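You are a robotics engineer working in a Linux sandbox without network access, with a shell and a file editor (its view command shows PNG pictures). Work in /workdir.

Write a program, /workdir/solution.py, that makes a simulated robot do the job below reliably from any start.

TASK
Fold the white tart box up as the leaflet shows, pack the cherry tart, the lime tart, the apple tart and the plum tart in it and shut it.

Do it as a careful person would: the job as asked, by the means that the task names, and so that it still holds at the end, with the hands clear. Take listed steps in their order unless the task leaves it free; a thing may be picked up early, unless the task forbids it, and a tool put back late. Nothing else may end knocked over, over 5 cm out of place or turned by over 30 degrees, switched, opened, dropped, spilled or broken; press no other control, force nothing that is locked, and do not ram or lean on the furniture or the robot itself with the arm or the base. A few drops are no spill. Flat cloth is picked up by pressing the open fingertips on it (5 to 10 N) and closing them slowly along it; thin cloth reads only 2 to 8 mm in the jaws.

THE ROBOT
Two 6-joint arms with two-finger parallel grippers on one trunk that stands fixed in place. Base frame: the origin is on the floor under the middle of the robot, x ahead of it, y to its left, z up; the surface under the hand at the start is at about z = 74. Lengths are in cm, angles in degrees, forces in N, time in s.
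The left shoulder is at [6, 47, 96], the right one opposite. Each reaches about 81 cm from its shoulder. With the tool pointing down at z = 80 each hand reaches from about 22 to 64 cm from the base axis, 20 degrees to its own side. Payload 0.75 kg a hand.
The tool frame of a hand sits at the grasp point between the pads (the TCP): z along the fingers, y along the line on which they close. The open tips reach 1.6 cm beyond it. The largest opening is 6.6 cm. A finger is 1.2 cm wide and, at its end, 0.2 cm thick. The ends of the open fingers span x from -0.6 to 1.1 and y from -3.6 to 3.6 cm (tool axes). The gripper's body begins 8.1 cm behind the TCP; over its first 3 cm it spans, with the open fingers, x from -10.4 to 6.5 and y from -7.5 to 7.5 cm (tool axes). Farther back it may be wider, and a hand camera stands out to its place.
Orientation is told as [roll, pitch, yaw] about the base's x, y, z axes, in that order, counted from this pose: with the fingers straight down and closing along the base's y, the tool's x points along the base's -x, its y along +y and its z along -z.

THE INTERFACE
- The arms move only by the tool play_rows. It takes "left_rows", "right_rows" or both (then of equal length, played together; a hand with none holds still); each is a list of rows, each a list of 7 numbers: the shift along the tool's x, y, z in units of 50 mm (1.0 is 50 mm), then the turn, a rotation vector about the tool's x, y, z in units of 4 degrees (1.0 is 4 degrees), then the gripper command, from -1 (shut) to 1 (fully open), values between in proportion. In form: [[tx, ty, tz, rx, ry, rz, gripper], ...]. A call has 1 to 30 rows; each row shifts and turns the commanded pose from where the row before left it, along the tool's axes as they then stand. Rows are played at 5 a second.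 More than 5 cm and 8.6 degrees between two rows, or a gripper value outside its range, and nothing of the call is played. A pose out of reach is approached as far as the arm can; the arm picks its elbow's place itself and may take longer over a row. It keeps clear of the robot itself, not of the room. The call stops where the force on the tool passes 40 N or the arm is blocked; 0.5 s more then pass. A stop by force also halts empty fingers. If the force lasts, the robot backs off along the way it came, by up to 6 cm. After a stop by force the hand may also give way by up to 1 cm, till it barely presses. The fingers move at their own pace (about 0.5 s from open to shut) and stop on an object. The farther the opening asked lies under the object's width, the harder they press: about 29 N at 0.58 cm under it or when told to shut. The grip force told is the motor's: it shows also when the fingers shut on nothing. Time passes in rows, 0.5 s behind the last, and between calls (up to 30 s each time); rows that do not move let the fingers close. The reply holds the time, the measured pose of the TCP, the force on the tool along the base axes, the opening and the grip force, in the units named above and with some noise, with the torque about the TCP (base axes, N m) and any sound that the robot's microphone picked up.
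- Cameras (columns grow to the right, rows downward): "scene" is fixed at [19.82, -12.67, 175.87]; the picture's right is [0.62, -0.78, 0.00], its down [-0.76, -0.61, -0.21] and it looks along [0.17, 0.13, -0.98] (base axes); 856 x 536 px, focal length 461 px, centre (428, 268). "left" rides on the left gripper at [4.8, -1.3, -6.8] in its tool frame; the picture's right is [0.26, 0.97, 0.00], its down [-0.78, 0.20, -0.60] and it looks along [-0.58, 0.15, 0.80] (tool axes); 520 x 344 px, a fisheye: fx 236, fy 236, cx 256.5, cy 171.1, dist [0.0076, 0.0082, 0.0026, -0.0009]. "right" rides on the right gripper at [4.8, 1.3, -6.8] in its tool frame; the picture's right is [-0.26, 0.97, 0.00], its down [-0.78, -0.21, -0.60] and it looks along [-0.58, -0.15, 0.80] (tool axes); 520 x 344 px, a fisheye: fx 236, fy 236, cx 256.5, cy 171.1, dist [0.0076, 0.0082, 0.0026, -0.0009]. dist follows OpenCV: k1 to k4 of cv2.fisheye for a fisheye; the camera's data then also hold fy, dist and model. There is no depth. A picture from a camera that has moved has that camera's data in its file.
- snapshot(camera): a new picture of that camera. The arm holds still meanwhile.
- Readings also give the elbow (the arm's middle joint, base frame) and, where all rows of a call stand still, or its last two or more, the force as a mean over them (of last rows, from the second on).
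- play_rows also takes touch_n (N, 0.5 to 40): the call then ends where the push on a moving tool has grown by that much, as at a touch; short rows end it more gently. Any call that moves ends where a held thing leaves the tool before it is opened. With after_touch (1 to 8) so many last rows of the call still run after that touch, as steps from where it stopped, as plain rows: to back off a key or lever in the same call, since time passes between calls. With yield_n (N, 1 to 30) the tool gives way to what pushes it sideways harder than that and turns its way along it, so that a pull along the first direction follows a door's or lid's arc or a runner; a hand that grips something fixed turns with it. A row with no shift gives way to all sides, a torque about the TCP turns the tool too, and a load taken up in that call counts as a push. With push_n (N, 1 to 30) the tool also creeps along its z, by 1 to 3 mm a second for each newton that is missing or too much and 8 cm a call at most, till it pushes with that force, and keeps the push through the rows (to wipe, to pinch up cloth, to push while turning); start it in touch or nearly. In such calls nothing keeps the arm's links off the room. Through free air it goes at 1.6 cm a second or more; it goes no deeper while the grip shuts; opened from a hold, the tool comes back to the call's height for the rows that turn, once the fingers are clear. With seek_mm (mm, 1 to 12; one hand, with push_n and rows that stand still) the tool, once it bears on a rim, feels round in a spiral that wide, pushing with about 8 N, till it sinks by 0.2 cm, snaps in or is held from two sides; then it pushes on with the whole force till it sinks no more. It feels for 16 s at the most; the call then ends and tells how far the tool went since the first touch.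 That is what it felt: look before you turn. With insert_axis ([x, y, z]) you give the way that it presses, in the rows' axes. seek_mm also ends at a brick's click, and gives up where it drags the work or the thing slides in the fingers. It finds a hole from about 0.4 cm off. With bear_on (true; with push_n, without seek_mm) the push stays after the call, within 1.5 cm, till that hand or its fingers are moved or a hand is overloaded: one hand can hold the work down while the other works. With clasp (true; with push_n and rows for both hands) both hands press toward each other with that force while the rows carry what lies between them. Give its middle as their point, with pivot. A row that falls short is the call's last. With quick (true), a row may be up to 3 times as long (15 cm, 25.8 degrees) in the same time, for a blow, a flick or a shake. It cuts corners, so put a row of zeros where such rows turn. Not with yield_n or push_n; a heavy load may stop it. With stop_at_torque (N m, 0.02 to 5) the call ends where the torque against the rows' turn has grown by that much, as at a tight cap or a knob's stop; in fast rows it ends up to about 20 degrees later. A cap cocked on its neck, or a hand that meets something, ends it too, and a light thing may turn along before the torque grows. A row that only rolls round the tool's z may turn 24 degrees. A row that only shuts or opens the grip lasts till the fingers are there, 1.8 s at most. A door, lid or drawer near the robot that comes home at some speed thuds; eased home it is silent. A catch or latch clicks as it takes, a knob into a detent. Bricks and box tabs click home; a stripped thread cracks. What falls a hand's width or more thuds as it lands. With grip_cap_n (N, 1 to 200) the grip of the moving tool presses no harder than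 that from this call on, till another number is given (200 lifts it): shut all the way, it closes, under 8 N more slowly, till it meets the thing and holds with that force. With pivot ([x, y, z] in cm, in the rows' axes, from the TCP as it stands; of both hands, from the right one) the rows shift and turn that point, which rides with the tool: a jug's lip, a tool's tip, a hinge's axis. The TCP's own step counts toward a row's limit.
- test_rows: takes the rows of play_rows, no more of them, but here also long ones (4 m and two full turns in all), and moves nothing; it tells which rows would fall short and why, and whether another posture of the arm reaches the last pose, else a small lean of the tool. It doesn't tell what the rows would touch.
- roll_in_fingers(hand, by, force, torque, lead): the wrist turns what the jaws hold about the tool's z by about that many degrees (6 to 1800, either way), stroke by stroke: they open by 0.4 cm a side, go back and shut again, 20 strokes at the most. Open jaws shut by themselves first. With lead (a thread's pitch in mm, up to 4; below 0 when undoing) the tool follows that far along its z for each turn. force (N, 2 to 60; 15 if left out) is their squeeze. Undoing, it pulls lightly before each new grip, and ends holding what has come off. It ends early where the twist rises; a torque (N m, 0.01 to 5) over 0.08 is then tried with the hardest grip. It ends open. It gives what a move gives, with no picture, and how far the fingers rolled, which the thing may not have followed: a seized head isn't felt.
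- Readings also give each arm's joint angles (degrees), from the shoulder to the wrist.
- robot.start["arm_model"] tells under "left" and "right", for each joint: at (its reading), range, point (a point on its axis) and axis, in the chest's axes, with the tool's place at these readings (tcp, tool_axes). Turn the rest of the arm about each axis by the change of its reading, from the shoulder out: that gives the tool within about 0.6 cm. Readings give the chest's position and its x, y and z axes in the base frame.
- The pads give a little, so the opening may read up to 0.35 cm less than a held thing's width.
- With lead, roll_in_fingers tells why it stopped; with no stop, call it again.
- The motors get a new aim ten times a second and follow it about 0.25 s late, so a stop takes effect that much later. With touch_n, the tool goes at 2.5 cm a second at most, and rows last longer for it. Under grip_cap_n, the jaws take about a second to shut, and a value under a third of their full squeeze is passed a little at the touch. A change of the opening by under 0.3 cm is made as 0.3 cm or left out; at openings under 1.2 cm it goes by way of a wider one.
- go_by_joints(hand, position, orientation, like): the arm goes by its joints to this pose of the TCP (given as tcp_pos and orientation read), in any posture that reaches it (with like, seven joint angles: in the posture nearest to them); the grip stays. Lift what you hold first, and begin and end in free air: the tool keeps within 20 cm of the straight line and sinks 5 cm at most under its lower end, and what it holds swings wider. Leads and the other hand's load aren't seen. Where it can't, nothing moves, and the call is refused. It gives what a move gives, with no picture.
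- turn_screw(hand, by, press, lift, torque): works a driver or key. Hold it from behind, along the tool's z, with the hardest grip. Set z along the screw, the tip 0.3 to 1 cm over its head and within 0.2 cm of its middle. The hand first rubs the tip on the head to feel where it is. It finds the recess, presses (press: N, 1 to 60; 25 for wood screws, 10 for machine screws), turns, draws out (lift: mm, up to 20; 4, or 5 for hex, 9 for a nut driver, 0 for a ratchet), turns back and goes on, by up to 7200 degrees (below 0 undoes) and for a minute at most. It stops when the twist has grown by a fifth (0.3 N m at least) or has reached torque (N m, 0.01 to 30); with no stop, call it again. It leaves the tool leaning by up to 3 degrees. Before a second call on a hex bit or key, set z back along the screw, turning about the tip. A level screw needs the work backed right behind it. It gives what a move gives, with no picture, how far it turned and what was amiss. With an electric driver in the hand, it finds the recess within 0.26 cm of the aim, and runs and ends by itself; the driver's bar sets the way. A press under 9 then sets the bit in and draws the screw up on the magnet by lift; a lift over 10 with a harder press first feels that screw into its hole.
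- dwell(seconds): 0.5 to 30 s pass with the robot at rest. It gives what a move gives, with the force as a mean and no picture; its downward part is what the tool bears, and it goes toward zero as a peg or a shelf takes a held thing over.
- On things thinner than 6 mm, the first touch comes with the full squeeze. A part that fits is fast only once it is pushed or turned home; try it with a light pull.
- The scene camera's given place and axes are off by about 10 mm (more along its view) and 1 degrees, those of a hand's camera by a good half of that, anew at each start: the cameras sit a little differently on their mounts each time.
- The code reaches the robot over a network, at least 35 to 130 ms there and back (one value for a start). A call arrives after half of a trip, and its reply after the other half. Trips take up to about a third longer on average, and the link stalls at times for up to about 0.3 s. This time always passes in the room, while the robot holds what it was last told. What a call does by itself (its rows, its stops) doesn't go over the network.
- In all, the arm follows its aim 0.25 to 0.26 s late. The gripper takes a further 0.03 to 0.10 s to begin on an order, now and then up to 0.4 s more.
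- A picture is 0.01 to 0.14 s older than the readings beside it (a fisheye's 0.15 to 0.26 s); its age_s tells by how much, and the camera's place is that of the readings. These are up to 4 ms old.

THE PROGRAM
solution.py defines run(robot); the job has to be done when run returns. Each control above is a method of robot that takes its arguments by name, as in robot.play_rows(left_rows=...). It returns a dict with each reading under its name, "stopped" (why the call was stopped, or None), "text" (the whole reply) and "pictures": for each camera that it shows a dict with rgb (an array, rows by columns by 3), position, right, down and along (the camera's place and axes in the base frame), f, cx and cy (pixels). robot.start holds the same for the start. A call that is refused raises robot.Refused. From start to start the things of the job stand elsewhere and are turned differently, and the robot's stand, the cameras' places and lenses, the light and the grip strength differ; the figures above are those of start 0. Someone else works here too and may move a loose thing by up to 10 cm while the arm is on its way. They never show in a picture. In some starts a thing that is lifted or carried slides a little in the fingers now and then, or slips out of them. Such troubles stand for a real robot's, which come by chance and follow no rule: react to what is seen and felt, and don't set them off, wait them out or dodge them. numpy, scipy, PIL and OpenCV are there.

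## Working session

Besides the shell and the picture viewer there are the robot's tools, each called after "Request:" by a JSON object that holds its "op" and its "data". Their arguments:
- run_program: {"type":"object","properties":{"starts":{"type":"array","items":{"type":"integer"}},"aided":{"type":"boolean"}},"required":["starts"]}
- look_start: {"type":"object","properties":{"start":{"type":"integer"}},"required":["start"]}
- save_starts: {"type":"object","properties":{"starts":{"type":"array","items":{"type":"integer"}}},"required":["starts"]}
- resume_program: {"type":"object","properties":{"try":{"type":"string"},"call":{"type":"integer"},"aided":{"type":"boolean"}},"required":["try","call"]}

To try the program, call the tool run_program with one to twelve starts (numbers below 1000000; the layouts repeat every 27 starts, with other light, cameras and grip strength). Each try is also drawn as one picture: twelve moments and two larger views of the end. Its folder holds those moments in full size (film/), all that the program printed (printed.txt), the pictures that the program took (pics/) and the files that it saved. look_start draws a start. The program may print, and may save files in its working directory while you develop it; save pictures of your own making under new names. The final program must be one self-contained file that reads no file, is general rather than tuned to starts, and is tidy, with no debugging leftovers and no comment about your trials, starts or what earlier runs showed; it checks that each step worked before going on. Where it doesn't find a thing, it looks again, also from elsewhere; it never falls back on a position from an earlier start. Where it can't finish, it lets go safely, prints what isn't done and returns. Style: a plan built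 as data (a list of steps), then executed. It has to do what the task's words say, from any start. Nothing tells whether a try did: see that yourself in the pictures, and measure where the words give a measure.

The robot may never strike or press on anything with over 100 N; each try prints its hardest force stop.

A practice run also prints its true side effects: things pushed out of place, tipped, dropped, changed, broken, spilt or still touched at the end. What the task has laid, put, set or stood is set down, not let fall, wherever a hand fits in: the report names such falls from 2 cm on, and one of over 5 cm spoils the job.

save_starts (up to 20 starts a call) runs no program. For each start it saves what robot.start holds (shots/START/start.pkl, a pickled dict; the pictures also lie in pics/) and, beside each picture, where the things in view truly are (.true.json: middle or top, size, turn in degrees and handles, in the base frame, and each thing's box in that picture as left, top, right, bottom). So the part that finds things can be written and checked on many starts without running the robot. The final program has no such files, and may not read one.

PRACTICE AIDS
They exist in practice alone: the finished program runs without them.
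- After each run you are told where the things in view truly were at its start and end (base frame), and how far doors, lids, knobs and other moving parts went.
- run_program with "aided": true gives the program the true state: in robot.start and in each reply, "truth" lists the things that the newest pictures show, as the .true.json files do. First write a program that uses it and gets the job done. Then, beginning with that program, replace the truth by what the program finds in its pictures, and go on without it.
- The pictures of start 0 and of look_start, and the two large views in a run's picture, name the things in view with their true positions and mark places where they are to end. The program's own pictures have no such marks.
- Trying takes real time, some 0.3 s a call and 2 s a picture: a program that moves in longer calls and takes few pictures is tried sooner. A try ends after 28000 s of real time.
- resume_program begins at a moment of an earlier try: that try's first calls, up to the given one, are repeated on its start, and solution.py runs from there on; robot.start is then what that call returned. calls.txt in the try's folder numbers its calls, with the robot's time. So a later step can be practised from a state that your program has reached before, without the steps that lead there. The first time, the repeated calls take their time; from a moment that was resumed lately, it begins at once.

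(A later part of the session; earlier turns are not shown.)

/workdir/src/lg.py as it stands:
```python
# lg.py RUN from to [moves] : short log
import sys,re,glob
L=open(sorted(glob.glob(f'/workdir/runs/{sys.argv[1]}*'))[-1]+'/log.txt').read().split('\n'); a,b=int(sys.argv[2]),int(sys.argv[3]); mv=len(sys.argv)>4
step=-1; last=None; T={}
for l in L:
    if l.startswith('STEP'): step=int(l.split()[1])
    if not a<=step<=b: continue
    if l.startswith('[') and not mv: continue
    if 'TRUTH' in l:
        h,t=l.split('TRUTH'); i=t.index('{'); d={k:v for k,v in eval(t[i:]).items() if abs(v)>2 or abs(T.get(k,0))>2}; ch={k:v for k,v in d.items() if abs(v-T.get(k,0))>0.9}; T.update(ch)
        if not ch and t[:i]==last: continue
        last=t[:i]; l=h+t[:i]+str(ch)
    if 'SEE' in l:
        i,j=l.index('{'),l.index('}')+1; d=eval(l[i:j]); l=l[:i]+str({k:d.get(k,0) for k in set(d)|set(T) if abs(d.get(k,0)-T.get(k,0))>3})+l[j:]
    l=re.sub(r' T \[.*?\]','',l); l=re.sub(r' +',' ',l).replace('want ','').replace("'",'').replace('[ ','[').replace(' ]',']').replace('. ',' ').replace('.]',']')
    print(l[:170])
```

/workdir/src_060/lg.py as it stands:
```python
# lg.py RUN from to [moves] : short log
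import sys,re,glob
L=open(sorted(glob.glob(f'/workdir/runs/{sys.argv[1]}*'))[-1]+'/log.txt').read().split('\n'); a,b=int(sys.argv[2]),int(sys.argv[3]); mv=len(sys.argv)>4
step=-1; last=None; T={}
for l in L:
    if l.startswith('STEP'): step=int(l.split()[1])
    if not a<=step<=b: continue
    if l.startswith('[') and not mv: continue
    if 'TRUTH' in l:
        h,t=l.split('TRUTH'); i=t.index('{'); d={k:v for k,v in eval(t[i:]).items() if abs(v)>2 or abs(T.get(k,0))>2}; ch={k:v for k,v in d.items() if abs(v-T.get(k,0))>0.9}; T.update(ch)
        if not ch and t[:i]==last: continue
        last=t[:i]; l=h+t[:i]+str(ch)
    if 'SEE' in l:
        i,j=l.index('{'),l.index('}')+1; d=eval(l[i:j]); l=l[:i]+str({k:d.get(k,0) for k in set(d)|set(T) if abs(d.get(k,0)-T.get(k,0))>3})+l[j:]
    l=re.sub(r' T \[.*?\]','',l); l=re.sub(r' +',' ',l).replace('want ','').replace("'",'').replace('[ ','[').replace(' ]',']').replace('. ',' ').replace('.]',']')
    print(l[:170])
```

```bash
cd /workdir; cp -r src src_062; cd src; wc -l *.py | tail -60; cat mk.sh; cat x3.py; cat z_dev.py
```

```text
   215 e_ops.py
   120 f_roll.py
    45 fake.py
   248 g_pack.py
   172 h_lid.py
    16 lg.py
    23 sk.py
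     9 sn.py
    21 st.py
    10 t10.py
    13 t11.py
    22 t12.py
    15 t13.py
    27 t14.py
    10 t15.py
    24 t16.py
    14 t17.py
    12 t18.py
    29 t19.py
    15 t20.py
    11 t21.py
    14 t22.py
    23 t23.py
    25 t24.py
    29 t25.py
    13 t26.py
    20 t27.py
    22 t28.py
     7 t29.py
    23 t30.py
     8 t31.py
    12 t32.py
    10 t33.py
    12 t34.py
    18 t35.py
    11 t36.py
    18 t37.py
    22 t38.py
    19 t39.py
    19 t40.py
     8 t41.py
    28 t5.py
    19 t6.py
    18 t7.py
    24 t8.py
    20 t9.py
    61 util.py
    16 x1.py
     6 x10.py
     4 x11.py
     2 x2.py
     5 x3.py
    16 x4.py
    28 x5.py
     6 x6.py
     3 x7.py
    15 x8.py
    51 x9.py
    94 z_dev.py
  2835 total
#!/bin/bash
# mk.sh EXP START : library + harness + experiment -> solution.py, then a dry run
cd /workdir/src; cat [a-y]_*.py z_dev.py $1 | grep -v '# dev$' > ../solution.py; [ -n "$2" ] && python3 fake.py $2 | grep -e '!!' -e Error; date
PLAN = [(find_box,), (scout,), (make_room,), (crease_panel, 'side-', 80, 147, 1, 6, 3.5), (crease_panel, 'inner', 22, 90, 1, 0, 3), (crease_panel, 'side+', 80, 147, 1, 6.3, 3.5),
        (fold_ears, 1), (fold_ears, -1), (roll_front,), (review,), *((pack, name) for name in TARTS), (review,),
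        (crease_panel, 'flap', 45, 100, -1, 0, 2), (crease_panel, 'wing+', 86, 160, -1, -21, 2), (crease_panel, 'wing-', 86, 160, -1, -21, 2), (review,), (shut_lid,), (wait,)]
RESUME = None
def run(robot): dev_run(robot, PLAN, resume=RESUME)


# ================================================================ dev harness
import os, pickle, builtins, time, json
np.set_printoptions(precision=2, suppress=True, linewidth=220)
DRY = os.getcwd().startswith('/workdir/src')
def log(*a):
    if DRY: builtins.print(*a)
    else:
        with open('log.txt', 'a') as f: builtins.print(*a, file=f)
def start_no():
    try: return int(os.getcwd().split('start')[-1])
    except Exception: return int(os.environ.get('START', 0))
NAMES = {'front':'front wall','rim':'wall top','inner':'inner wall','back':'back wall','lid':'lid','flap':'lid flap',
 'side+':'left side','side-':'right side','wing+':'left lid wing','wing-':'right lid wing',
 'front ear+':'left front ear','front ear-':'right front ear','back ear+':'left back ear','back ear-':'right back ear'}
class Spy:
    """logs every call"""
    def __init__(s, robot, n=0):
        s.r = robot; s.start = robot.start; s.n = n; s.Refused = getattr(robot, 'Refused', Exception); s.last = s.moved = robot.start; s.truth = {}; s.frame = None
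        s.note(robot.start)
    def note(s, r):
        s.seen = {t['name']: t for t in r.get('truth') or []}; s.truth.update(s.seen)
    def play_rows(s, **k):
        r = s.r.play_rows(**k); s.n += 1; s.last = s.moved = r
        extra = [l for l in r['text'].split('\n') if not l.startswith(('clock', 'left_', 'right_', 'chest', 'left joints', 'right joints', 'stops so'))]
        if extra: log('   !!', extra)
        return r
    def snapshot(s, camera):
        r = s.r.snapshot(camera=camera); s.n += 1; s.note(r)
        if s.seen:
            b = s.seen.get('white tart box')
            log(f'   [{s.n}] {camera} TRUTH', b and (b['centre'], b['yaw'] % 360 - 180, b['tilt']),
                {k: s.seen['white tart box ' + v]['now'] for k, v in NAMES.items() if abs(s.seen.get('white tart box ' + v, {'now': 0})['now']) > .9})
        if not DRY:
            with open('snaps.pkl', 'ab') as f: pickle.dump((s.n, camera, {k: v for k, v in (s.moved | r).items() if k not in ('text', 'arm_model')}), f)
        return r
    def __getattr__(s, name):
        def call(**k):
            r = getattr(s.r, name)(**k); s.n += 1; s.last = r; return r
        return call
def cheat(job):
    T = job.robot.truth
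    job.box = job.box.but({k: T['white tart box ' + v]['now'] for k, v in NAMES.items() if 'white tart box ' + v in T})
_go = Arms.go
def spy_go(self, poses, step=3.5, turn=7.0, rest=0, **options):
    spy = self.robot
    ways = {h: self[h].route(poses[h], step, turn) if h in poses else [(*self[h].want, self[h].width, 0, 0)] for h in SHOULDER}
    n = max(map(len, ways.values()))
    g = min((hand_gap(*(w[min(i, len(w) - 1)][:3] for w in ways.values())), i) for i in range(n))
    if g[0] < 2.3: log('   !!GAP', spy.n + 1, np.round(g, 1))
    for h in poses:
        e = min((ease(h, *w[:2]), i) for i, w in enumerate(ways[h]))
        if e[0] < 0: log('   !!EASE', spy.n + 1, h, np.round(e, 1), joints_for(h, *ways[h][e[1]][:2]))
        f = min((lambda P, r: (P[42:, 2] - r[42:]).min() - 74)(*hand_spheres(*w[:3])) for w in ways[h])
        if f < .5: log('   !!FLOOR', spy.n + 1, h, round(f, 1))
    ok = None
    try: _go(self, poses, step, turn, rest, **options)
    except Stopped as e: ok = e
    box = spy.frame() if spy.frame else Box(0, 0, 0); B, c = box.R, box.point(0, 0)
    for h in poses:
        a = self[h]; tip = poses[h][-1].tip; p, R = a.true_pose(); w = poses[h][-1]
        f = lambda p, R: B.T @ (p + R @ tip - c)
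        log(f"[{spy.n}] t={spy.last['clock']:.0f} {h[0]} want {f(w.p, w.R)} off {f(p, R) - f(w.p, w.R)} r {(B.T @ np.degrees(logm(R @ w.R.T))).round(1)} F {(B.T @ a.force).round(0)} T {(B.T @ a.torque)} w {a.opening} gf {spy.last[h + '_finger_force']}")
    if ok: raise ok
Arms.go = spy_go
class Pick(pickle.Pickler):
    def persistent_id(self, obj): return obj.__name__ if isinstance(obj, type) and obj.__module__ == __name__ else None
class Unpick(pickle.Unpickler):
    def persistent_load(self, name): return globals()[name]
def dev_run(robot, plan, resume=None, stop=None):
    """resume=(folder, step): go on from the state saved before that step"""
    first = 0
    if resume:
        first = resume[1]; n, job = Unpick(open(f'/workdir/runs/{resume[0]}/state{first}.pkl', 'rb')).load()
        spy = Spy(robot, n); job.robot = job.arms.robot = spy; job.arms.__dict__.setdefault('clicks', 0)
        for a in job.arms.arm.values(): a.__dict__.setdefault('trim', np.zeros(3)); a.__dict__.setdefault('told', a.want); a.__dict__.setdefault('adrift', False)
        for k, v in dict(tarts={}, packed=[], elbow_room=None, edge=24).items(): job.__dict__.setdefault(k, v)
        if isinstance(job.packed, list): job.packed = {n: job.box.local(np.r_[job.tarts.pop(n), 74])[:2] for n in job.packed}
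    else:
        spy = Spy(robot); job = Job(spy)
    spy.frame = lambda: job.box or Box(0, 0, 0)
    def save(k):
        job.robot = job.arms.robot = None
        with open('/tmp/state.pkl' if DRY else f'state{k}.pkl', 'wb') as f: Pick(f).dump((spy.n, job))
        job.robot = job.arms.robot = spy
    for k, (step, *args) in list(enumerate(plan))[first:stop]:
        save(k); log(f'STEP {k} after call {spy.n} t={spy.last["clock"]:.0f}', step.__name__, args)
        try: attempt(job, step, *args)
        except Failed as e: log('FAILED', e); builtins.print('FAILED', e); return
    save(k + 1); log(f'STEP {k + 1} after call {spy.n} t={spy.last["clock"]:.0f}')
def park(job, end): job.park(job.hand(end))
def peek(job): cheat(job); job.survey(); job.view('scene')
def wait(job): job.robot.dwell(seconds=10); job.view('scene')
```

```bash
cd /workdir/src; cat g_pack.py
```

```text
from f_roll import *  # dev


# ---------------------------------------------------------------- the tarts

SLOTS = [(u, v) for u in (3.35, -3.35) for v in (3.1, -3.4)]
GRIP_AT = 0.6    # the fingertips' height over the table as they take a tart
GENTLE = 4.0    # N
HELD, LOOSE = 4.5, 5.8    # the openings that hold a tart and that let it go
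KEEP_OFF = 5.0    # from a tart's middle to the blank
LOW, HIGH = 2.4, 6.8    # how far a tart is lifted to pass over another, and over a wall


def scout(job):
    """Look over the table for the tarts, for its near edge and for whatever else stands on it."""
    votes = {name: 0 for name in TARTS if name not in job.packed}
    free = TABLETOP.under([job.box])
    bare = np.zeros_like(free)
    for count, (x, y, camera) in enumerate(((36, 27, -20), (48, 22, 25), (33, 16, -70), (46, 30, -45), (30, 22, 40))):
        job.travel(**{side: Pose([x, y * sign, TABLE + 19], facing(camera * sign), width=WIDE)
                      for side, sign in SIGN.items()})
        for view in map(job.view, ('scene', *SIGN)):
            looks = TABLETOP.looks(view, FILLING)
            for name in votes:
                votes[name] += ramp(TABLETOP.likeness(looks, name), 0.5, 0.9)
            if view.fisheye:
                bare |= TABLETOP.mean(TABLETOP.looks(view, 0)['table'], 0, 0.8) > 0.6
        missing = [name for name in votes if votes[name].max() < 1.5]
        if count >= 2 and not missing:
            break
    else:
        raise Failed(f'the {missing[0]} tart is not to be seen')
    for name in votes:
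        job.tarts[name] = TABLETOP.best(cv2.GaussianBlur(votes[name], (0, 0), 2))
        free |= TABLETOP.off(job.tarts[name]) < TART_RADIUS + 1.5
    free = TABLETOP.mean(free | bare, 0, 1.5) > 0.5
    job.elbow_room = TABLETOP.distance_to(~free)
    if job.edge is None:
        ahead = np.abs(TABLETOP.places[0, :, 1]) < 30
        job.edge = np.percentile(TABLETOP.places[bare[:, ahead].argmax(axis=0), 0, 0], 30)
        log('   EDGE', job.edge)  # log
    log('   TARTS', job.tarts, {name: round(float(v.max()), 1) for name, v in votes.items()})  # log
    cv2.imwrite(f'room{job.robot.n}.png', np.uint8(np.clip(job.elbow_room * 30, 0, 255))[::-1, ::-1])  # log


class Grasp:
    """A hand round a tart, with its fingers leaning the way that its camera looks."""

    def __init__(self, side, look, lean):
        self.side, self.look, self.lean, self.R = side, look, lean, facing(look, look, lean)

    def at(self, place, lift=0.0, width=WIDE, back=0.0, rows=1):
        rim = TART_HEIGHT - 0.5
        tip = 0.35, 0, TIP_Z - (rim - GRIP_AT) / cos(self.lean) + TIP_HALF * sin(self.lean)
        return Pose(np.r_[place, TABLE + rim + lift] - back * self.R[:, 2], self.R, tip, width, rows=rows)

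    def merit(self, job, name, place):
        """How well the hand fits round the tart at this place: below zero it does not."""
        pose = self.at(place)
        least = min(0.9, *(ease(self.side, pose.p + lift * Z, pose.R) - 0.5 for lift in (0, HIGH)))
        if least < -1:
            return least
        middles, radii = map(np.concatenate, zip(*(hand_spheres(pose.p, pose.R, width) for width in (HELD, LOOSE))))
        least = min(least, (job.box.distance(middles, standing(job.box)) - radii).min() + 0.5,
                    (job.box.distance(middles, ('back ear+', 'back ear-')) - radii).min() - 0.4 if standing(job.box) else 1)
        for other in other_tarts(job, name):
            apart = np.maximum(np.linalg.norm(middles[:, :2] - other, axis=1) - TART_RADIUS, middles[:, 2] - TABLE - TART_HEIGHT)
            least = min(least, (apart - radii).min() + 0.1)
        low = ramp(middles[:, 2] - radii - TABLE, 13, 3) * radii
        crowded = (np.maximum(radii + 1 - TABLETOP.at(job.elbow_room, middles), 0) * low).sum()
        twist = np.abs(joints_for(self.side, pose.p, pose.R)) @ [0, 0, 0, 2, 0, 1]
        return least - max(least, 0) * np.tanh(crowded / 56 + twist / 600)


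def other_tarts(job, name):
    return ([place for other, place in job.tarts.items() if other != name]
            + [job.box.point(*slot)[:2] for slot in job.packed.values()])


def best_grasp(job, name, side, lean, place):
    """The merit of the best grasp at this place, and that grasp."""
    toward = place - SHOULDER[side][:2]
    ahead = job.box.yaw + 15 * round((np.degrees(np.arctan2(toward[1], toward[0])) - job.box.yaw) / 15)
    grasps = [Grasp(side, ahead + turn, lean) for turn in range(-90, 91, 15)]
    return max(((grasp.merit(job, name, place), grasp) for grasp in grasps), key=lambda option: option[0])


class Move:
    """The best way for one hand to take a tart and to set it down at one of that hand's goals."""

    def __init__(self, job, name, goals):
        self.name, self.start, highest = name, job.tarts[name], -np.inf
        for side in SIGN:
            for lean in range(0, 41, 5):
                taking, grasp = best_grasp(job, name, side, lean, self.start)
                for goal in goals[side] if taking > highest else ():
                    setting, ending = best_grasp(job, name, side, lean, goal)
                    rank = (min(taking, setting) + (taking + setting) / 4 - lean / 80
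                            - np.linalg.norm(goal - SHOULDER[side][:2]) / 25 + 2)
                    if rank > highest:
                        highest, self.merit = rank, setting if taking > 0 else taking
                        self.grasp, self.ending, self.goal = grasp, ending, goal


def approach(job, name, choose, *arguments):
    """Bring a hand over a tart, and see that it is still there. choose: gives the move from what is known."""
    for _ in range(6):
        move = choose(job, name, *arguments)
        side = move.grasp.side
        job.park(OTHER[side])
        job.travel(**{side: move.grasp.at(move.start, back=7)})
        seen = locate_tart(job.view(side), name, move.start)
        log('   TART', name, side, 'lean', move.grasp.lean, 'looks', round(move.grasp.look), round(move.ending.look), 'merit', round(move.merit, 2), move.start, seen, '->', move.goal)  # log
        if seen is None:
            scout(job)
            continue
        job.tarts[name] = seen
        if np.linalg.norm(seen - move.start) < 1.2:
            move.start = seen
            return move
    raise Failed(f'the {name} tart is not where it was seen')


def in_box(job, place):
    return np.abs(job.box.local(np.r_[place, TABLE])[:2]).max() < 6


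def holds_tart(arm):
    return 3.8 < arm.opening < 5.7


def take(job, move):
    """Close the hand lightly on a tart."""
    grasp, side = move.grasp, move.grasp.side
    job.arms.settle(side, grasp.at(move.start, back=2.2), step=2)
    seen = locate_tart(job.view(side), move.name, move.start, least=0.45)
    if seen is None or np.linalg.norm(seen - move.start) > 0.7:
        raise Stopped(f'the {move.name} tart is not under the hand')
    job.arms.go({side: [grasp.at(move.start)]}, step=0.8, rest=1)
    job.arms.go({side: [grasp.at(move.start, width=0, rows=8)]}, grip_cap_n=GENTLE)
    if not holds_tart(job.arms[side]):
        raise Stopped(f'the {move.name} tart is not in the jaws')


def bring(job, move):
    """Carry the tart over its goal, as low as can be. A goal in the box follows the box as it is then seen."""
    grasp, start, ending, goal, side = move.grasp, move.start, move.ending, move.goal, move.grasp.side
    line = np.linspace(start, goal, 25)
    walled = job.box.distance(np.c_[line, np.full(25, TABLE + 3)], standing(job.box)) < 7
    rise = line[max(walled.argmax() - 1, 0)] if walled.any() else goal
    top, turned = HIGH if walled.any() else LOW, grasp if walled[0] else ending
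    job.arms.go({side: [grasp.at(start, LOW, 0, rows=3), turned.at(rise, LOW, 0), turned.at(rise, top, 0),
                        ending.at(goal, top, 0)]}, step=2, turn=6, rest=2, folding=False)
    if in_box(job, goal):
        slot = job.box.local(np.r_[goal, TABLE])
        job.look([job.view(hand) for hand in SIGN])
        move.goal = job.box.point(*slot)[:2]
        merit, move.ending = best_grasp(job, move.name, side, grasp.lean, move.goal)
        log('   ENDING', round(merit, 2), round(move.ending.look), move.goal)  # log
        if merit < -0.1:
            raise Stopped('the box has been moved out of reach')
        job.arms.go({side: [move.ending.at(move.goal, top, 0)]}, step=2, turn=6, folding=False)


def set_down(job, move):
    """Lower the tart till it stands, and draw the fingers off it."""
    ending, goal, side = move.ending, move.goal, move.ending.side
    lift = CARD * (int(in_box(job, goal)) - int(in_box(job, move.start)))
    job.arms.settle(side, ending.at(goal, LOW, 0), step=1.2, folding=False)
    job.arms.go({side: [ending.at(goal, lift - 0.1, 0)]}, step=0.6, rest=1, folding=False)
    job.arms.go({side: [ending.at(goal, lift, LOOSE, rows=4)]})
    job.arms.go({side: [ending.at(goal, 0, LOOSE, 2.2), ending.at(goal, 3, LOOSE, 4), ending.at(goal, 3, WIDE, 6)]},
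                step=1.5, rest=2, grip_cap_n=200)


def carry(job, move):
    """Move a tart and see that it is at its goal; where the way is barred, put it back."""
    name, arm = move.name, job.arms[move.grasp.side]
    take(job, move)
    try:
        try:
            bring(job, move)
        except Stopped:
            if not holds_tart(arm):
                raise
            move.ending, move.goal = move.grasp, move.start
            job.arms.go({arm.side: [raised(Pose(*arm.want, (0, 0, 0), 0), TABLE + HIGH + 2), move.ending.at(move.goal, HIGH, 0)]},
                        step=2, turn=6, folding=False)
        set_down(job, move)
    finally:
        p, R = arm.true_pose()
        job.tarts[name] = move.goal if arm.width > 0 else p[:2]
    view = job.view(arm.side)
    seen = locate_on_card(view, move.goal) if in_box(job, move.goal) else locate_tart(view, name, move.goal)
    log('   SET', name, move.goal, seen)  # log
    if seen is None or np.linalg.norm(seen - move.goal) > 1.5:
        raise Stopped(f'the {name} tart is not where it was set down')
    job.tarts[name] = seen


def lane(job):
    """How far each place on the table is from the box, on its way from bench to bench."""
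    stops = [job.box] if standing(job.box) else [job.box, job.bench(3.5, whole=True), job.bench(3.5)]
    stops = [start.toward(end, share) for start, end in zip(stops, stops[1:] + [job.bench()])
             for share in np.linspace(0, 1.07, 9)]
    return TABLETOP.distance_to(TABLETOP.under(stops))


def aside(job, name):
    """The move of a tart to a free place out of the box's way and in easy reach."""
    reach = TABLETOP.off(SHOULDER['left' if job.tarts[name][1] > 0 else 'right'])
    room = np.min([job.elbow_room - 4, lane(job) - KEEP_OFF, (61 - reach) / 2, (reach - 30) / 2,
                   41 - np.abs(TABLETOP.places[..., 1])]
                  + [TABLETOP.off(place) - 8 for place in other_tarts(job, name)], axis=0)
    goal = TABLETOP.best(np.minimum(room, 1.2) - TABLETOP.off(job.tarts[name]) / 40)
    log('   ASIDE', name, goal, round(float(TABLETOP.at(room.astype(np.float32), goal)[0]), 1))  # log
    return Move(job, name, dict.fromkeys(SIGN, [goal]))


def into_box(job, name, least):
    """The move of a tart to a free corner of the box; for one that is too far off for that, to a nearer place."""
    free = {}
    for slot in np.array(SLOTS):
        away = [slot - taken for taken in job.packed.values()]
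        if all(np.linalg.norm(way) > 3 for way in away):
            clear = slot + sum(unit(way) * max(6.3 - np.linalg.norm(way), 0) for way in away)
            free[tuple(slot)] = job.box.point(*clear)[:2]
    move = Move(job, name, {job.hand(end): [goal for (_, v), goal in free.items() if v * end > 0] or list(free.values())
                            for end in (1, -1)})
    return move if move.merit > least else aside(job, name)


def make_room(job):
    """Set aside the tarts that the blank or the fingers round it would meet."""
    for name in TARTS:
        if TABLETOP.at(lane(job), job.tarts[name])[0] < KEEP_OFF - 0.3:
            carry(job, approach(job, name, aside))


def pack(job, name):
    """Put a tart in the box."""
    for least in (0.22, 0.15, 0.05, 0):
        drag_box(job, job.bench(), slack=2)
        carry(job, approach(job, name, into_box, least))
        if in_box(job, job.tarts[name]):
            job.packed[name] = job.box.local(np.r_[job.tarts.pop(name), TABLE])[:2]
            return
    raise Failed(f'no way was found to set the {name} tart in the box')
```

```bash
cd /workdir/src; python3 lg.py 062_start14 12 13 | cut -c1-260 | head -60
```

```text
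STEP 12 after call 339 t=506 pack [apple]
 [342] left ([39.9, 1.9, 74.1], 0.0, 0) {front: 89.6, rim: 79.0, side+: 88.8, front ear+: 89.6}
 TART apple left lean 25 looks -14 31 merit 0.66 [66.5 24] [66.44 24.16] -> [44.06 5.19]
 [350] left ([39.9, 1.9, 74.1], 0.0, 0) {inner: 100.1, side-: 88.5, front ear-: 89.9, back ear+: 91.9, back ear-: 93.4}
 SEE [40.11 1.55 0.74] {inner: 90.0, rim: 90.0} 0.81
 ENDING 0.67 31 [43.42 4.69]
 [359] left ([39.8, 2.0, 74.1], 1.0, 0) {}
 SET apple [43.42 4.69] None
 RETRY the apple tart is not where it was set down
 TART apple left lean 0 looks -89 -89 merit 0.65 [43.42 4.69] None -> [43.42 4.69]
 TARTS {apple: array([43.5 , 5.25]), plum: array([57.75, -34])} {apple: 3.2, plum: 4.1}
 TART apple left lean 0 looks -89 -89 merit 0.52 [43.5 5.25] None -> [43.42 4.69]
 TARTS {apple: array([43.5 , 5.25]), plum: array([57.75, -34])} {apple: 3.3, plum: 4.4}
 TART apple left lean 0 looks -89 -89 merit 0.52 [43.5 5.25] None -> [43.42 4.69]
 TARTS {apple: array([43.5 , 5.25]), plum: array([57.75, -34])} {apple: 3.0, plum: 4.1}
 TART apple left lean 0 looks -89 -89 merit 0.52 [43.5 5.25] None -> [43.42 4.69]
 TARTS {apple: array([43.5 , 5.25]), plum: array([57.75, -34])} {apple: 3.2, plum: 4.1}
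 TART apple left lean 0 looks -89 -89 merit 0.52 [43.5 5.25] None -> [43.42 4.69]
 TARTS {apple: array([43.5 , 5.25]), plum: array([57.75, -34])} {apple: 3.2, plum: 4.3}
 TART apple left lean 0 looks -89 -89 merit 0.52 [43.5 5.25] None -> [43.42 4.69]
 TARTS {apple: array([43.5 , 5.25]), plum: array([57.75, -34])} {apple: 3.1, plum: 4.1}
 RETRY the apple tart is not where it was seen
FAILED the apple tart is not where it was seen
```

```bash
cd /workdir/src; cat c_tart.py; cat d_job.py
```

```text
from c_see import *  # dev


# ---------------------------------------------------------------- seeing the tarts

TARTS = ('cherry', 'lime', 'apple', 'plum')
TART_RADIUS, TART_HEIGHT, FILLING = 2.65, 1.8, 1.6


def ramp(value, low, high):
    return np.clip((value - low) / (high - low), 0, 1)


class Ground:
    """A grid of places on the table, and maps over it."""

    def __init__(self, low, high, cell):
        self.low, self.cell = np.array(low), cell
        self.places = np.stack(np.meshgrid(*(np.arange(a, b, cell) for a, b in zip(low, high)), indexing='ij'), axis=-1)

    def at(self, image, points):
        """A map's values at these points."""
        return sample(image, ((np.atleast_2d(points)[None, :, :2] - self.low) / self.cell)[..., ::-1])[0]

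    def best(self, image):
        return self.places.reshape(-1, 2)[image.argmax()]

    def distance_to(self, mask):
        return self.cell * cv2.distanceTransform(np.uint8(~mask), cv2.DIST_L2, cv2.DIST_MASK_PRECISE)

    def off(self, point):
        return np.linalg.norm(self.places - point[:2], axis=-1)

    def under(self, boxes):
        """The places that any of these boxes covers."""
        mask = np.zeros(self.places.shape[:2], np.uint8)
        for box in boxes:
            for name, (R, t) in box.frames.items():
                corners = np.array(PANELS[name][3]) @ R[:2, :2].T + t[:2]
                cv2.fillConvexPoly(mask, np.int32(np.round((corners - self.low) / self.cell))[:, ::-1].copy(), 1)
        return mask > 0

    def mean(self, image, inner, outer):
        """The mean of a map over a ring about each place."""
        steps = np.arange(-int(outer / self.cell) - 1, int(outer / self.cell) + 2) * self.cell
        radius = np.hypot(*np.meshgrid(steps, steps))
        ring = ((radius >= inner) & (radius <= outer)).astype(np.float32)
        return cv2.filter2D(image.astype(np.float32), -1, ring / ring.sum(), borderType=cv2.BORDER_CONSTANT)

    def looks(self, view, z):
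        """How much each place at height z looks like each tart's filling, like bare 'table' or 'card', or has 'colour'."""
        pixels = view.project(np.dstack([self.places, np.full(self.places.shape[:2], TABLE + z)]))
        logs = sample(np.log(view.smooth + 12), pixels)
        usual = np.median(np.log(view.smooth[view.wood >= min(view.wood.max(), 0.9)] + 12), axis=0)
        wood = sample(view.wood, pixels) * ramp(np.abs((logs - usual) @ np.float32([-1, 1, 0])), 0.2, 0.1)
        around = cv2.GaussianBlur(np.dstack([logs * wood[..., None], wood]), (0, 0), 4 / self.cell)
        light, green, blue = (logs - (around[..., :3] + 0.03 * usual) / (around[..., 3:] + 0.03)).transpose(2, 0, 1)
        green, blue = green - light, blue - light
        looks = {'cherry': (ramp(-green, 0.05, 0.3) * ramp(blue + green / 2 - light / 3, 0.55, 0.35)
                            * ramp(light - green / 6, 0.3, 0.15)),
                 'plum': ramp(0.3 * blue - green, 0.2, 0.5) * ramp(blue + green / 2, 0.1, 0.3),
                 'lime': ramp(green - blue / 3, 0.12, 0.28) * ramp(light, -0.7, -0.5),
                 'apple': (ramp(light + green, 0.1, 0.26) * ramp(blue, 0.85, 0.65) * ramp(green, 0.33, 0.26)
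                           * ramp(green - blue / 5, -0.01, 0.04)),
                 'table': ramp(np.abs(green), 0.16, 0.08) * ramp(np.abs(blue), 0.35, 0.2) * ramp(np.abs(light), 0.5, 0.3),
                 'card': sample(view.card, pixels),
                 'colour': ramp(np.ptp(logs, axis=-1), 0.35, 0.6)}
        return {name: look * (logs.min(axis=-1) > 2) for name, look in looks.items()}

    def likeness(self, looks, name):
        """How well this tart would explain the picture at each place: 1 at best."""
        alone = ramp(self.mean(looks['table'] + looks['card'], 3.2, 4.4), 0.1, 0.5)
        return (self.mean(looks[name], 0, 2.0) - 2 * self.mean(looks[name], 3.2, 4.4)) * alone


TABLETOP = Ground((18, -52), (84, 52), 0.25)


def locate_tart(view, name, near, least=0.7):
    """The middle of a tart that a picture shows whole, not far from this place; None if it shows none."""
    ground = Ground(near[:2] - 16, near[:2] + 16, 0.125)
    looks = ground.looks(view, FILLING)
    likeness = ground.likeness(looks, name)
    if likeness.max() < least:
        return None
    middle = ground.best(likeness)
    for _ in range(4):
        weight = looks[name] * (ground.off(middle) < TART_RADIUS + 0.2)
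        middle = (ground.places * weight[..., None]).sum(axis=(0, 1)) / weight.sum()
    return middle


def locate_on_card(view, near):
    """The middle of whichever tart stands on white card at about this place; None if the picture shows none."""
    ground = Ground(near - 6, near + 6, 0.125)
    colour = ground.looks(view, FILLING)['colour']
    likeness = (ground.mean(colour, 0, 2.5) - ground.mean(colour, 2.8, 3.3)) * (ground.off(near) < 2)
    if SHOW: print(likeness.max())  # dev
    return ground.best(likeness) if likeness.max() > 0.55 else None
from c_tart import *  # dev
log = print  # dev


# ---------------------------------------------------------------- looking and getting about

TIP_X, TIP_HALF, TIP_Z = 0.45, 0.5, 1.6
SIGN = {'left': 1, 'right': -1}
APART = 2.5    # the least gap between the hands
TRUST = 0.45    # the least share of the box's outline that has to be found in the pictures


def facing(camera_heading, lean_heading=0.0, lean=0.0):
    """Tool axes with the hand's camera tipped toward one heading and the fingers leaning toward another."""
    return rot(heading(lean_heading - 90), lean) @ rot(Z, camera_heading) @ TOOL_DOWN


def fingertip(R, finger=0, width=0.0):
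    """The lowest place of a finger's end (finger: +1 or -1 along the tool's y, 0 for between them)."""
    return np.array([TIP_X - TIP_HALF * np.clip(R[2, 0] / 0.05, -1, 1), finger * width / 2, TIP_Z])


def raised(pose, z):
    """The same pose with the TCP no lower than z."""
    return Pose(np.r_[pose.p[:2], max(pose.p[2], z)], pose.R, (0, 0, 0), pose.width)


class Stance:
    """A way to hold the hand, in the box's axes: where its camera looks, and where and how far its fingers lean."""

    def __init__(self, box, look, toward=0.0, lean=0.0):
        self.box, self.R = box, facing(box.bearing(look), box.bearing(toward), lean)

    def at(self, u, v, z, width, finger=(0, 0, 0), push=(0, 0, 0), command=None, rows=1):
        """The end of the finger on the side `finger` (or the place between the two) is at (u, v, z)."""
        which = np.sign(np.round(self.R[:, 1] @ self.box.R @ finger, 3))
        return Pose(self.box.point(u, v, z), self.R, fingertip(self.R, which, width),
                    width if command is None else command, self.box.R @ push, rows)


class Job:
    """The robot, and what it knows of the box."""

    def __init__(self, robot):
        self.robot = robot
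        self.arms = Arms(robot)
        self.stand = Stand()
        self.box = None
        self.edge = None
        self.tarts = {}    # where the loose tarts stand on the table
        self.packed = {}    # (u, v) of those in the box
        self.elbow_room = None    # how far each place on the table is from anything in the way

    def hand(self, end):
        """The hand that is nearer to the box's front (end = 1) or to its lid (end = -1)."""
        return 'left' if end == self.box.flip else 'right'

    def bench(self, toward_front=2.0, whole=False, nearest=39.5):
        """A place for the box where the hands reach it. whole: with its near panels over the table as well."""
        x = max(self.edge + 14, nearest) if whole else np.clip(self.edge + 9, nearest, 41)
        return Box(x, toward_front * self.box.flip, 180 * round(self.box.yaw / 180))

    def tip(self, side):
        """(u, v, z) of the place between a hand's fingertips."""
        p, R = self.arms[side].true_pose()
        return self.box.local(p + R @ fingertip(R))

    def view(self, camera):
        picture = self.robot.snapshot(camera=camera)['pictures'][camera]
        return View(picture, self.stand if camera == 'scene' else self.arms[camera])

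    def match(self, box, views, scans):
        """The box near this one that fits the pictures best, and the share of its outline that was found."""
        doubt = {name: 1.5 for name, angle in box.fold.items() if abs(angle) > 2} | {'place': 1.5, 'yaw': 3}
        doubt |= {name: 6 for folds in scans for name in folds[0]}
        for reaches in ((24, 16, 10, 6), (10, 6, 4, 3, 3)):
            for folds in scans:
                box = scan(box, views, folds, self.edge)
            box, share = fit(box, views, doubt, reaches)
        log('   SEE', np.array([box.x, box.y, box.yaw]), {k: round(float(v), 1) for k, v in box.fold.items() if abs(v) > .9}, round(share, 2))  # log
        return box, share

    def look(self, views, scans=()):
        """Bring the box up to date from new pictures. scans: lists of folds to try, for what may have moved far."""
        box, share = self.match(self.box, views, scans)
        if share < TRUST + 0.1:
            views = views + [self.view('scene')]
            found = search(self.box, views, self.box.yaw + np.arange(-32, 33, 4), 13)
            box, share = max((box, share), self.match(found, views, scans), key=lambda result: result[1])
        if share < TRUST:
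            raise Stopped('the box is not to be seen as it should be')
        self.box = box

    def room(self, side, way):
        """The least room that a hand has on its way, from the box and from the other hand."""
        other = self.arms[OTHER[side]]
        least = np.inf
        for p, R, width, *_ in way:
            middles, radii = hand_spheres(p, R, width)
            least = min(least, (self.box.distance(middles) - radii).min(),
                        hand_gap((p, R, width), (*other.want, other.width)) + 1 - APART, ease(side, p, R) + 2)
        return least

    def way_to(self, side, pose):
        """Poses that take a hand to `pose` over whatever is in between."""
        arm = self.arms[side]
        here = Pose(*arm.want, (0, 0, 0))
        best = (-np.inf, None)
        for z in TABLE + np.array([8, 11, 14, 18, 22, 27]):
            up, over = raised(here, z), raised(pose, z)
            over.swing = True
            way = ([up] if here.p[2] < z - 0.5 else []) + [over]
            room = self.room(side, arm.route(way, 3, 10)[int(max(z - here.p[2], 0) / 3):])
            way += [pose] if pose.p[2] < z else []
            if room > best[0] + 0.3:
                best = room, way
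            if room > 1.5:
                break
        return best[1]

    def travel(self, **poses):
        """Take hands to these poses: together, or one after the other where they would come too close."""
        pace = {'step': 4.5, 'turn': 8}
        for side in poses:
            self.arms[side].trim = np.zeros(3)
        ways = {side: self.way_to(side, pose) for side, pose in poses.items()}
        if len(ways) == 2:
            one, two = (self.arms[side].route(way, **pace) for side, way in ways.items())
            if min(hand_gap(one[min(i, len(one) - 1)][:3], two[min(i, len(two) - 1)][:3])
                   for i in range(max(len(one), len(two)))) < APART:
                for side in sorted(ways, key=lambda side: -self.room(side, self.arms[side].route(ways[side], **pace))):
                    self.travel(**{side: poses[side]})
                return
        self.arms.go(ways, rest=2, **pace)
        for side in ways:
            if self.arms[side].adrift:
                self.arms.anchor(side)

    def let_go(self):
        """Open both hands, lift them from wherever they are, and take up their commands anew."""
        for side, arm in self.arms.arm.items():
            for _ in range(3):
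                here = Pose(*arm.want, (0, 0, 0), min(arm.opening + 1.2, WIDE), rows=2)
                back = Pose(here.p, here.R, (0, 0, 4), here.width)
                try:
                    self.arms.go({side: [here, back, raised(back, TABLE + 13)]}, step=1, rest=2)
                    self.arms.anchor(side)
                    break
                except Stopped:
                    continue

    def parked(self, side):
        """Out of the other hand's way, with the box in view."""
        point = np.array([27, 31 * SIGN[side], TABLE + 20])
        toward = self.box.point(0, 0) - point
        return Pose(point, facing(np.degrees(np.arctan2(toward[1], toward[0]))), width=WIDE)

    def park(self, *sides):
        poses = {side: self.parked(side) for side in sides}
        poses = {side: pose for side, pose in poses.items() if np.linalg.norm(pose.p - self.arms[side].want[0]) > 2}
        if poses:
            self.travel(**poses)

    def survey(self, scans=()):
        """Look at the box from above both of its ends."""
        self.travel(**{self.hand(end): Stance(self.box, -90 * end, -90 * end, 10).at(-2, 11 * end, 13, WIDE)
                       for end in (1, -1)})
        self.look([self.view(side) for side in SIGN], scans)


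def attempt(job, step, *arguments):
    """Carry out a step; where it is stopped or fails, let go and take it up again from what is then seen."""
    for tries_left in (3, 2, 1, 0):
        try:
            return step(job, *arguments)
        except Failed as trouble:
            log('   RETRY', trouble)  # log
            job.let_go()
            if not tries_left or not isinstance(trouble, Stopped):
                raise


def until(done, tries, complaint):
    """Ask for one try after another until done() says so."""
    for count in range(tries):
        if done():
            return
        yield count
    if not done():
        raise Failed(complaint)


def find_box(job):
    """Find the flat blank, and learn from it where the hands and the cameras really are."""
    pictures = job.robot.start['pictures']
    views = [View(pictures['scene'], job.stand)] + [View(pictures[side], job.arms[side]) for side in SIGN]
    doubt = {'place': 3, 'yaw': 6}
    job.box, _ = fit(search(Box(45, 2, 0), views[:1], range(-90, 270, 6), 16), views[:1], doubt)
    middle = np.clip(job.box.point(0, -6)[1], -6, 6)
    for side in SIGN:
        job.arms.anchor(side)
    for x, y, z, camera, lean_heading, lean in ((33, 15, 11, -15, 0, 0), (44, 13, 9, -80, 0, 30),
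                                                (37, 14, 9, -100, 180, 25), (48, 15, 11, -165, -45, 15)):
        job.travel(**{side: Pose([x, middle + y * sign, TABLE + z], facing(camera * sign, lean_heading * sign, lean))
                      for side, sign in SIGN.items()})
        views += [job.view(side) for side in SIGN]
    job.box, share = fit(job.box, views, doubt, (40, 30, 30, 20, 20, 14, 9, 6, 4, 3, 3), learn=True)
    log('   CAL', np.array([job.box.x, job.box.y, job.box.yaw]), round(share, 2), *(job.arms[h].errors.round(1) for h in SIGN))  # log


def review(job):
    """Look at the box afresh."""
    job.survey()
```

```bash
cd /workdir/src; cat sn.py; python3 sn.py 062_start14 2 520 350 351 359 361; ls ../runs/062_start14 | head -50
```

```text
# sn.py RUN cols width n n n ... : montage of the snapshots with these call numbers
import sys
from util import *
runs=sys.argv[1].split(','); ims=[]; lab=[]
for run in runs:
    S={n:(c,r) for n,c,r in snaps(run)}
    for n in map(int,sys.argv[4:]):
        if n in S: c,r=S[n]; ims.append(r['pictures'][c]['rgb']); lab.append(f'{run[-2:]}:{n} {c}')
montage(ims,int(sys.argv[2]),int(sys.argv[3]),labels=lab)
(1040, 688)
calls.txt
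film
film.png
log.txt
pics
printed.txt
room26.png
room378.png
room393.png
room408.png
room423.png
room438.png
room453.png
snaps.pkl
solution.py
state0.pkl
state1.pkl
state10.pkl
state11.pkl
state12.pkl
state2.pkl
state3.pkl
state4.pkl
state5.pkl
state6.pkl
state7.pkl
state8.pkl
state9.pkl
```

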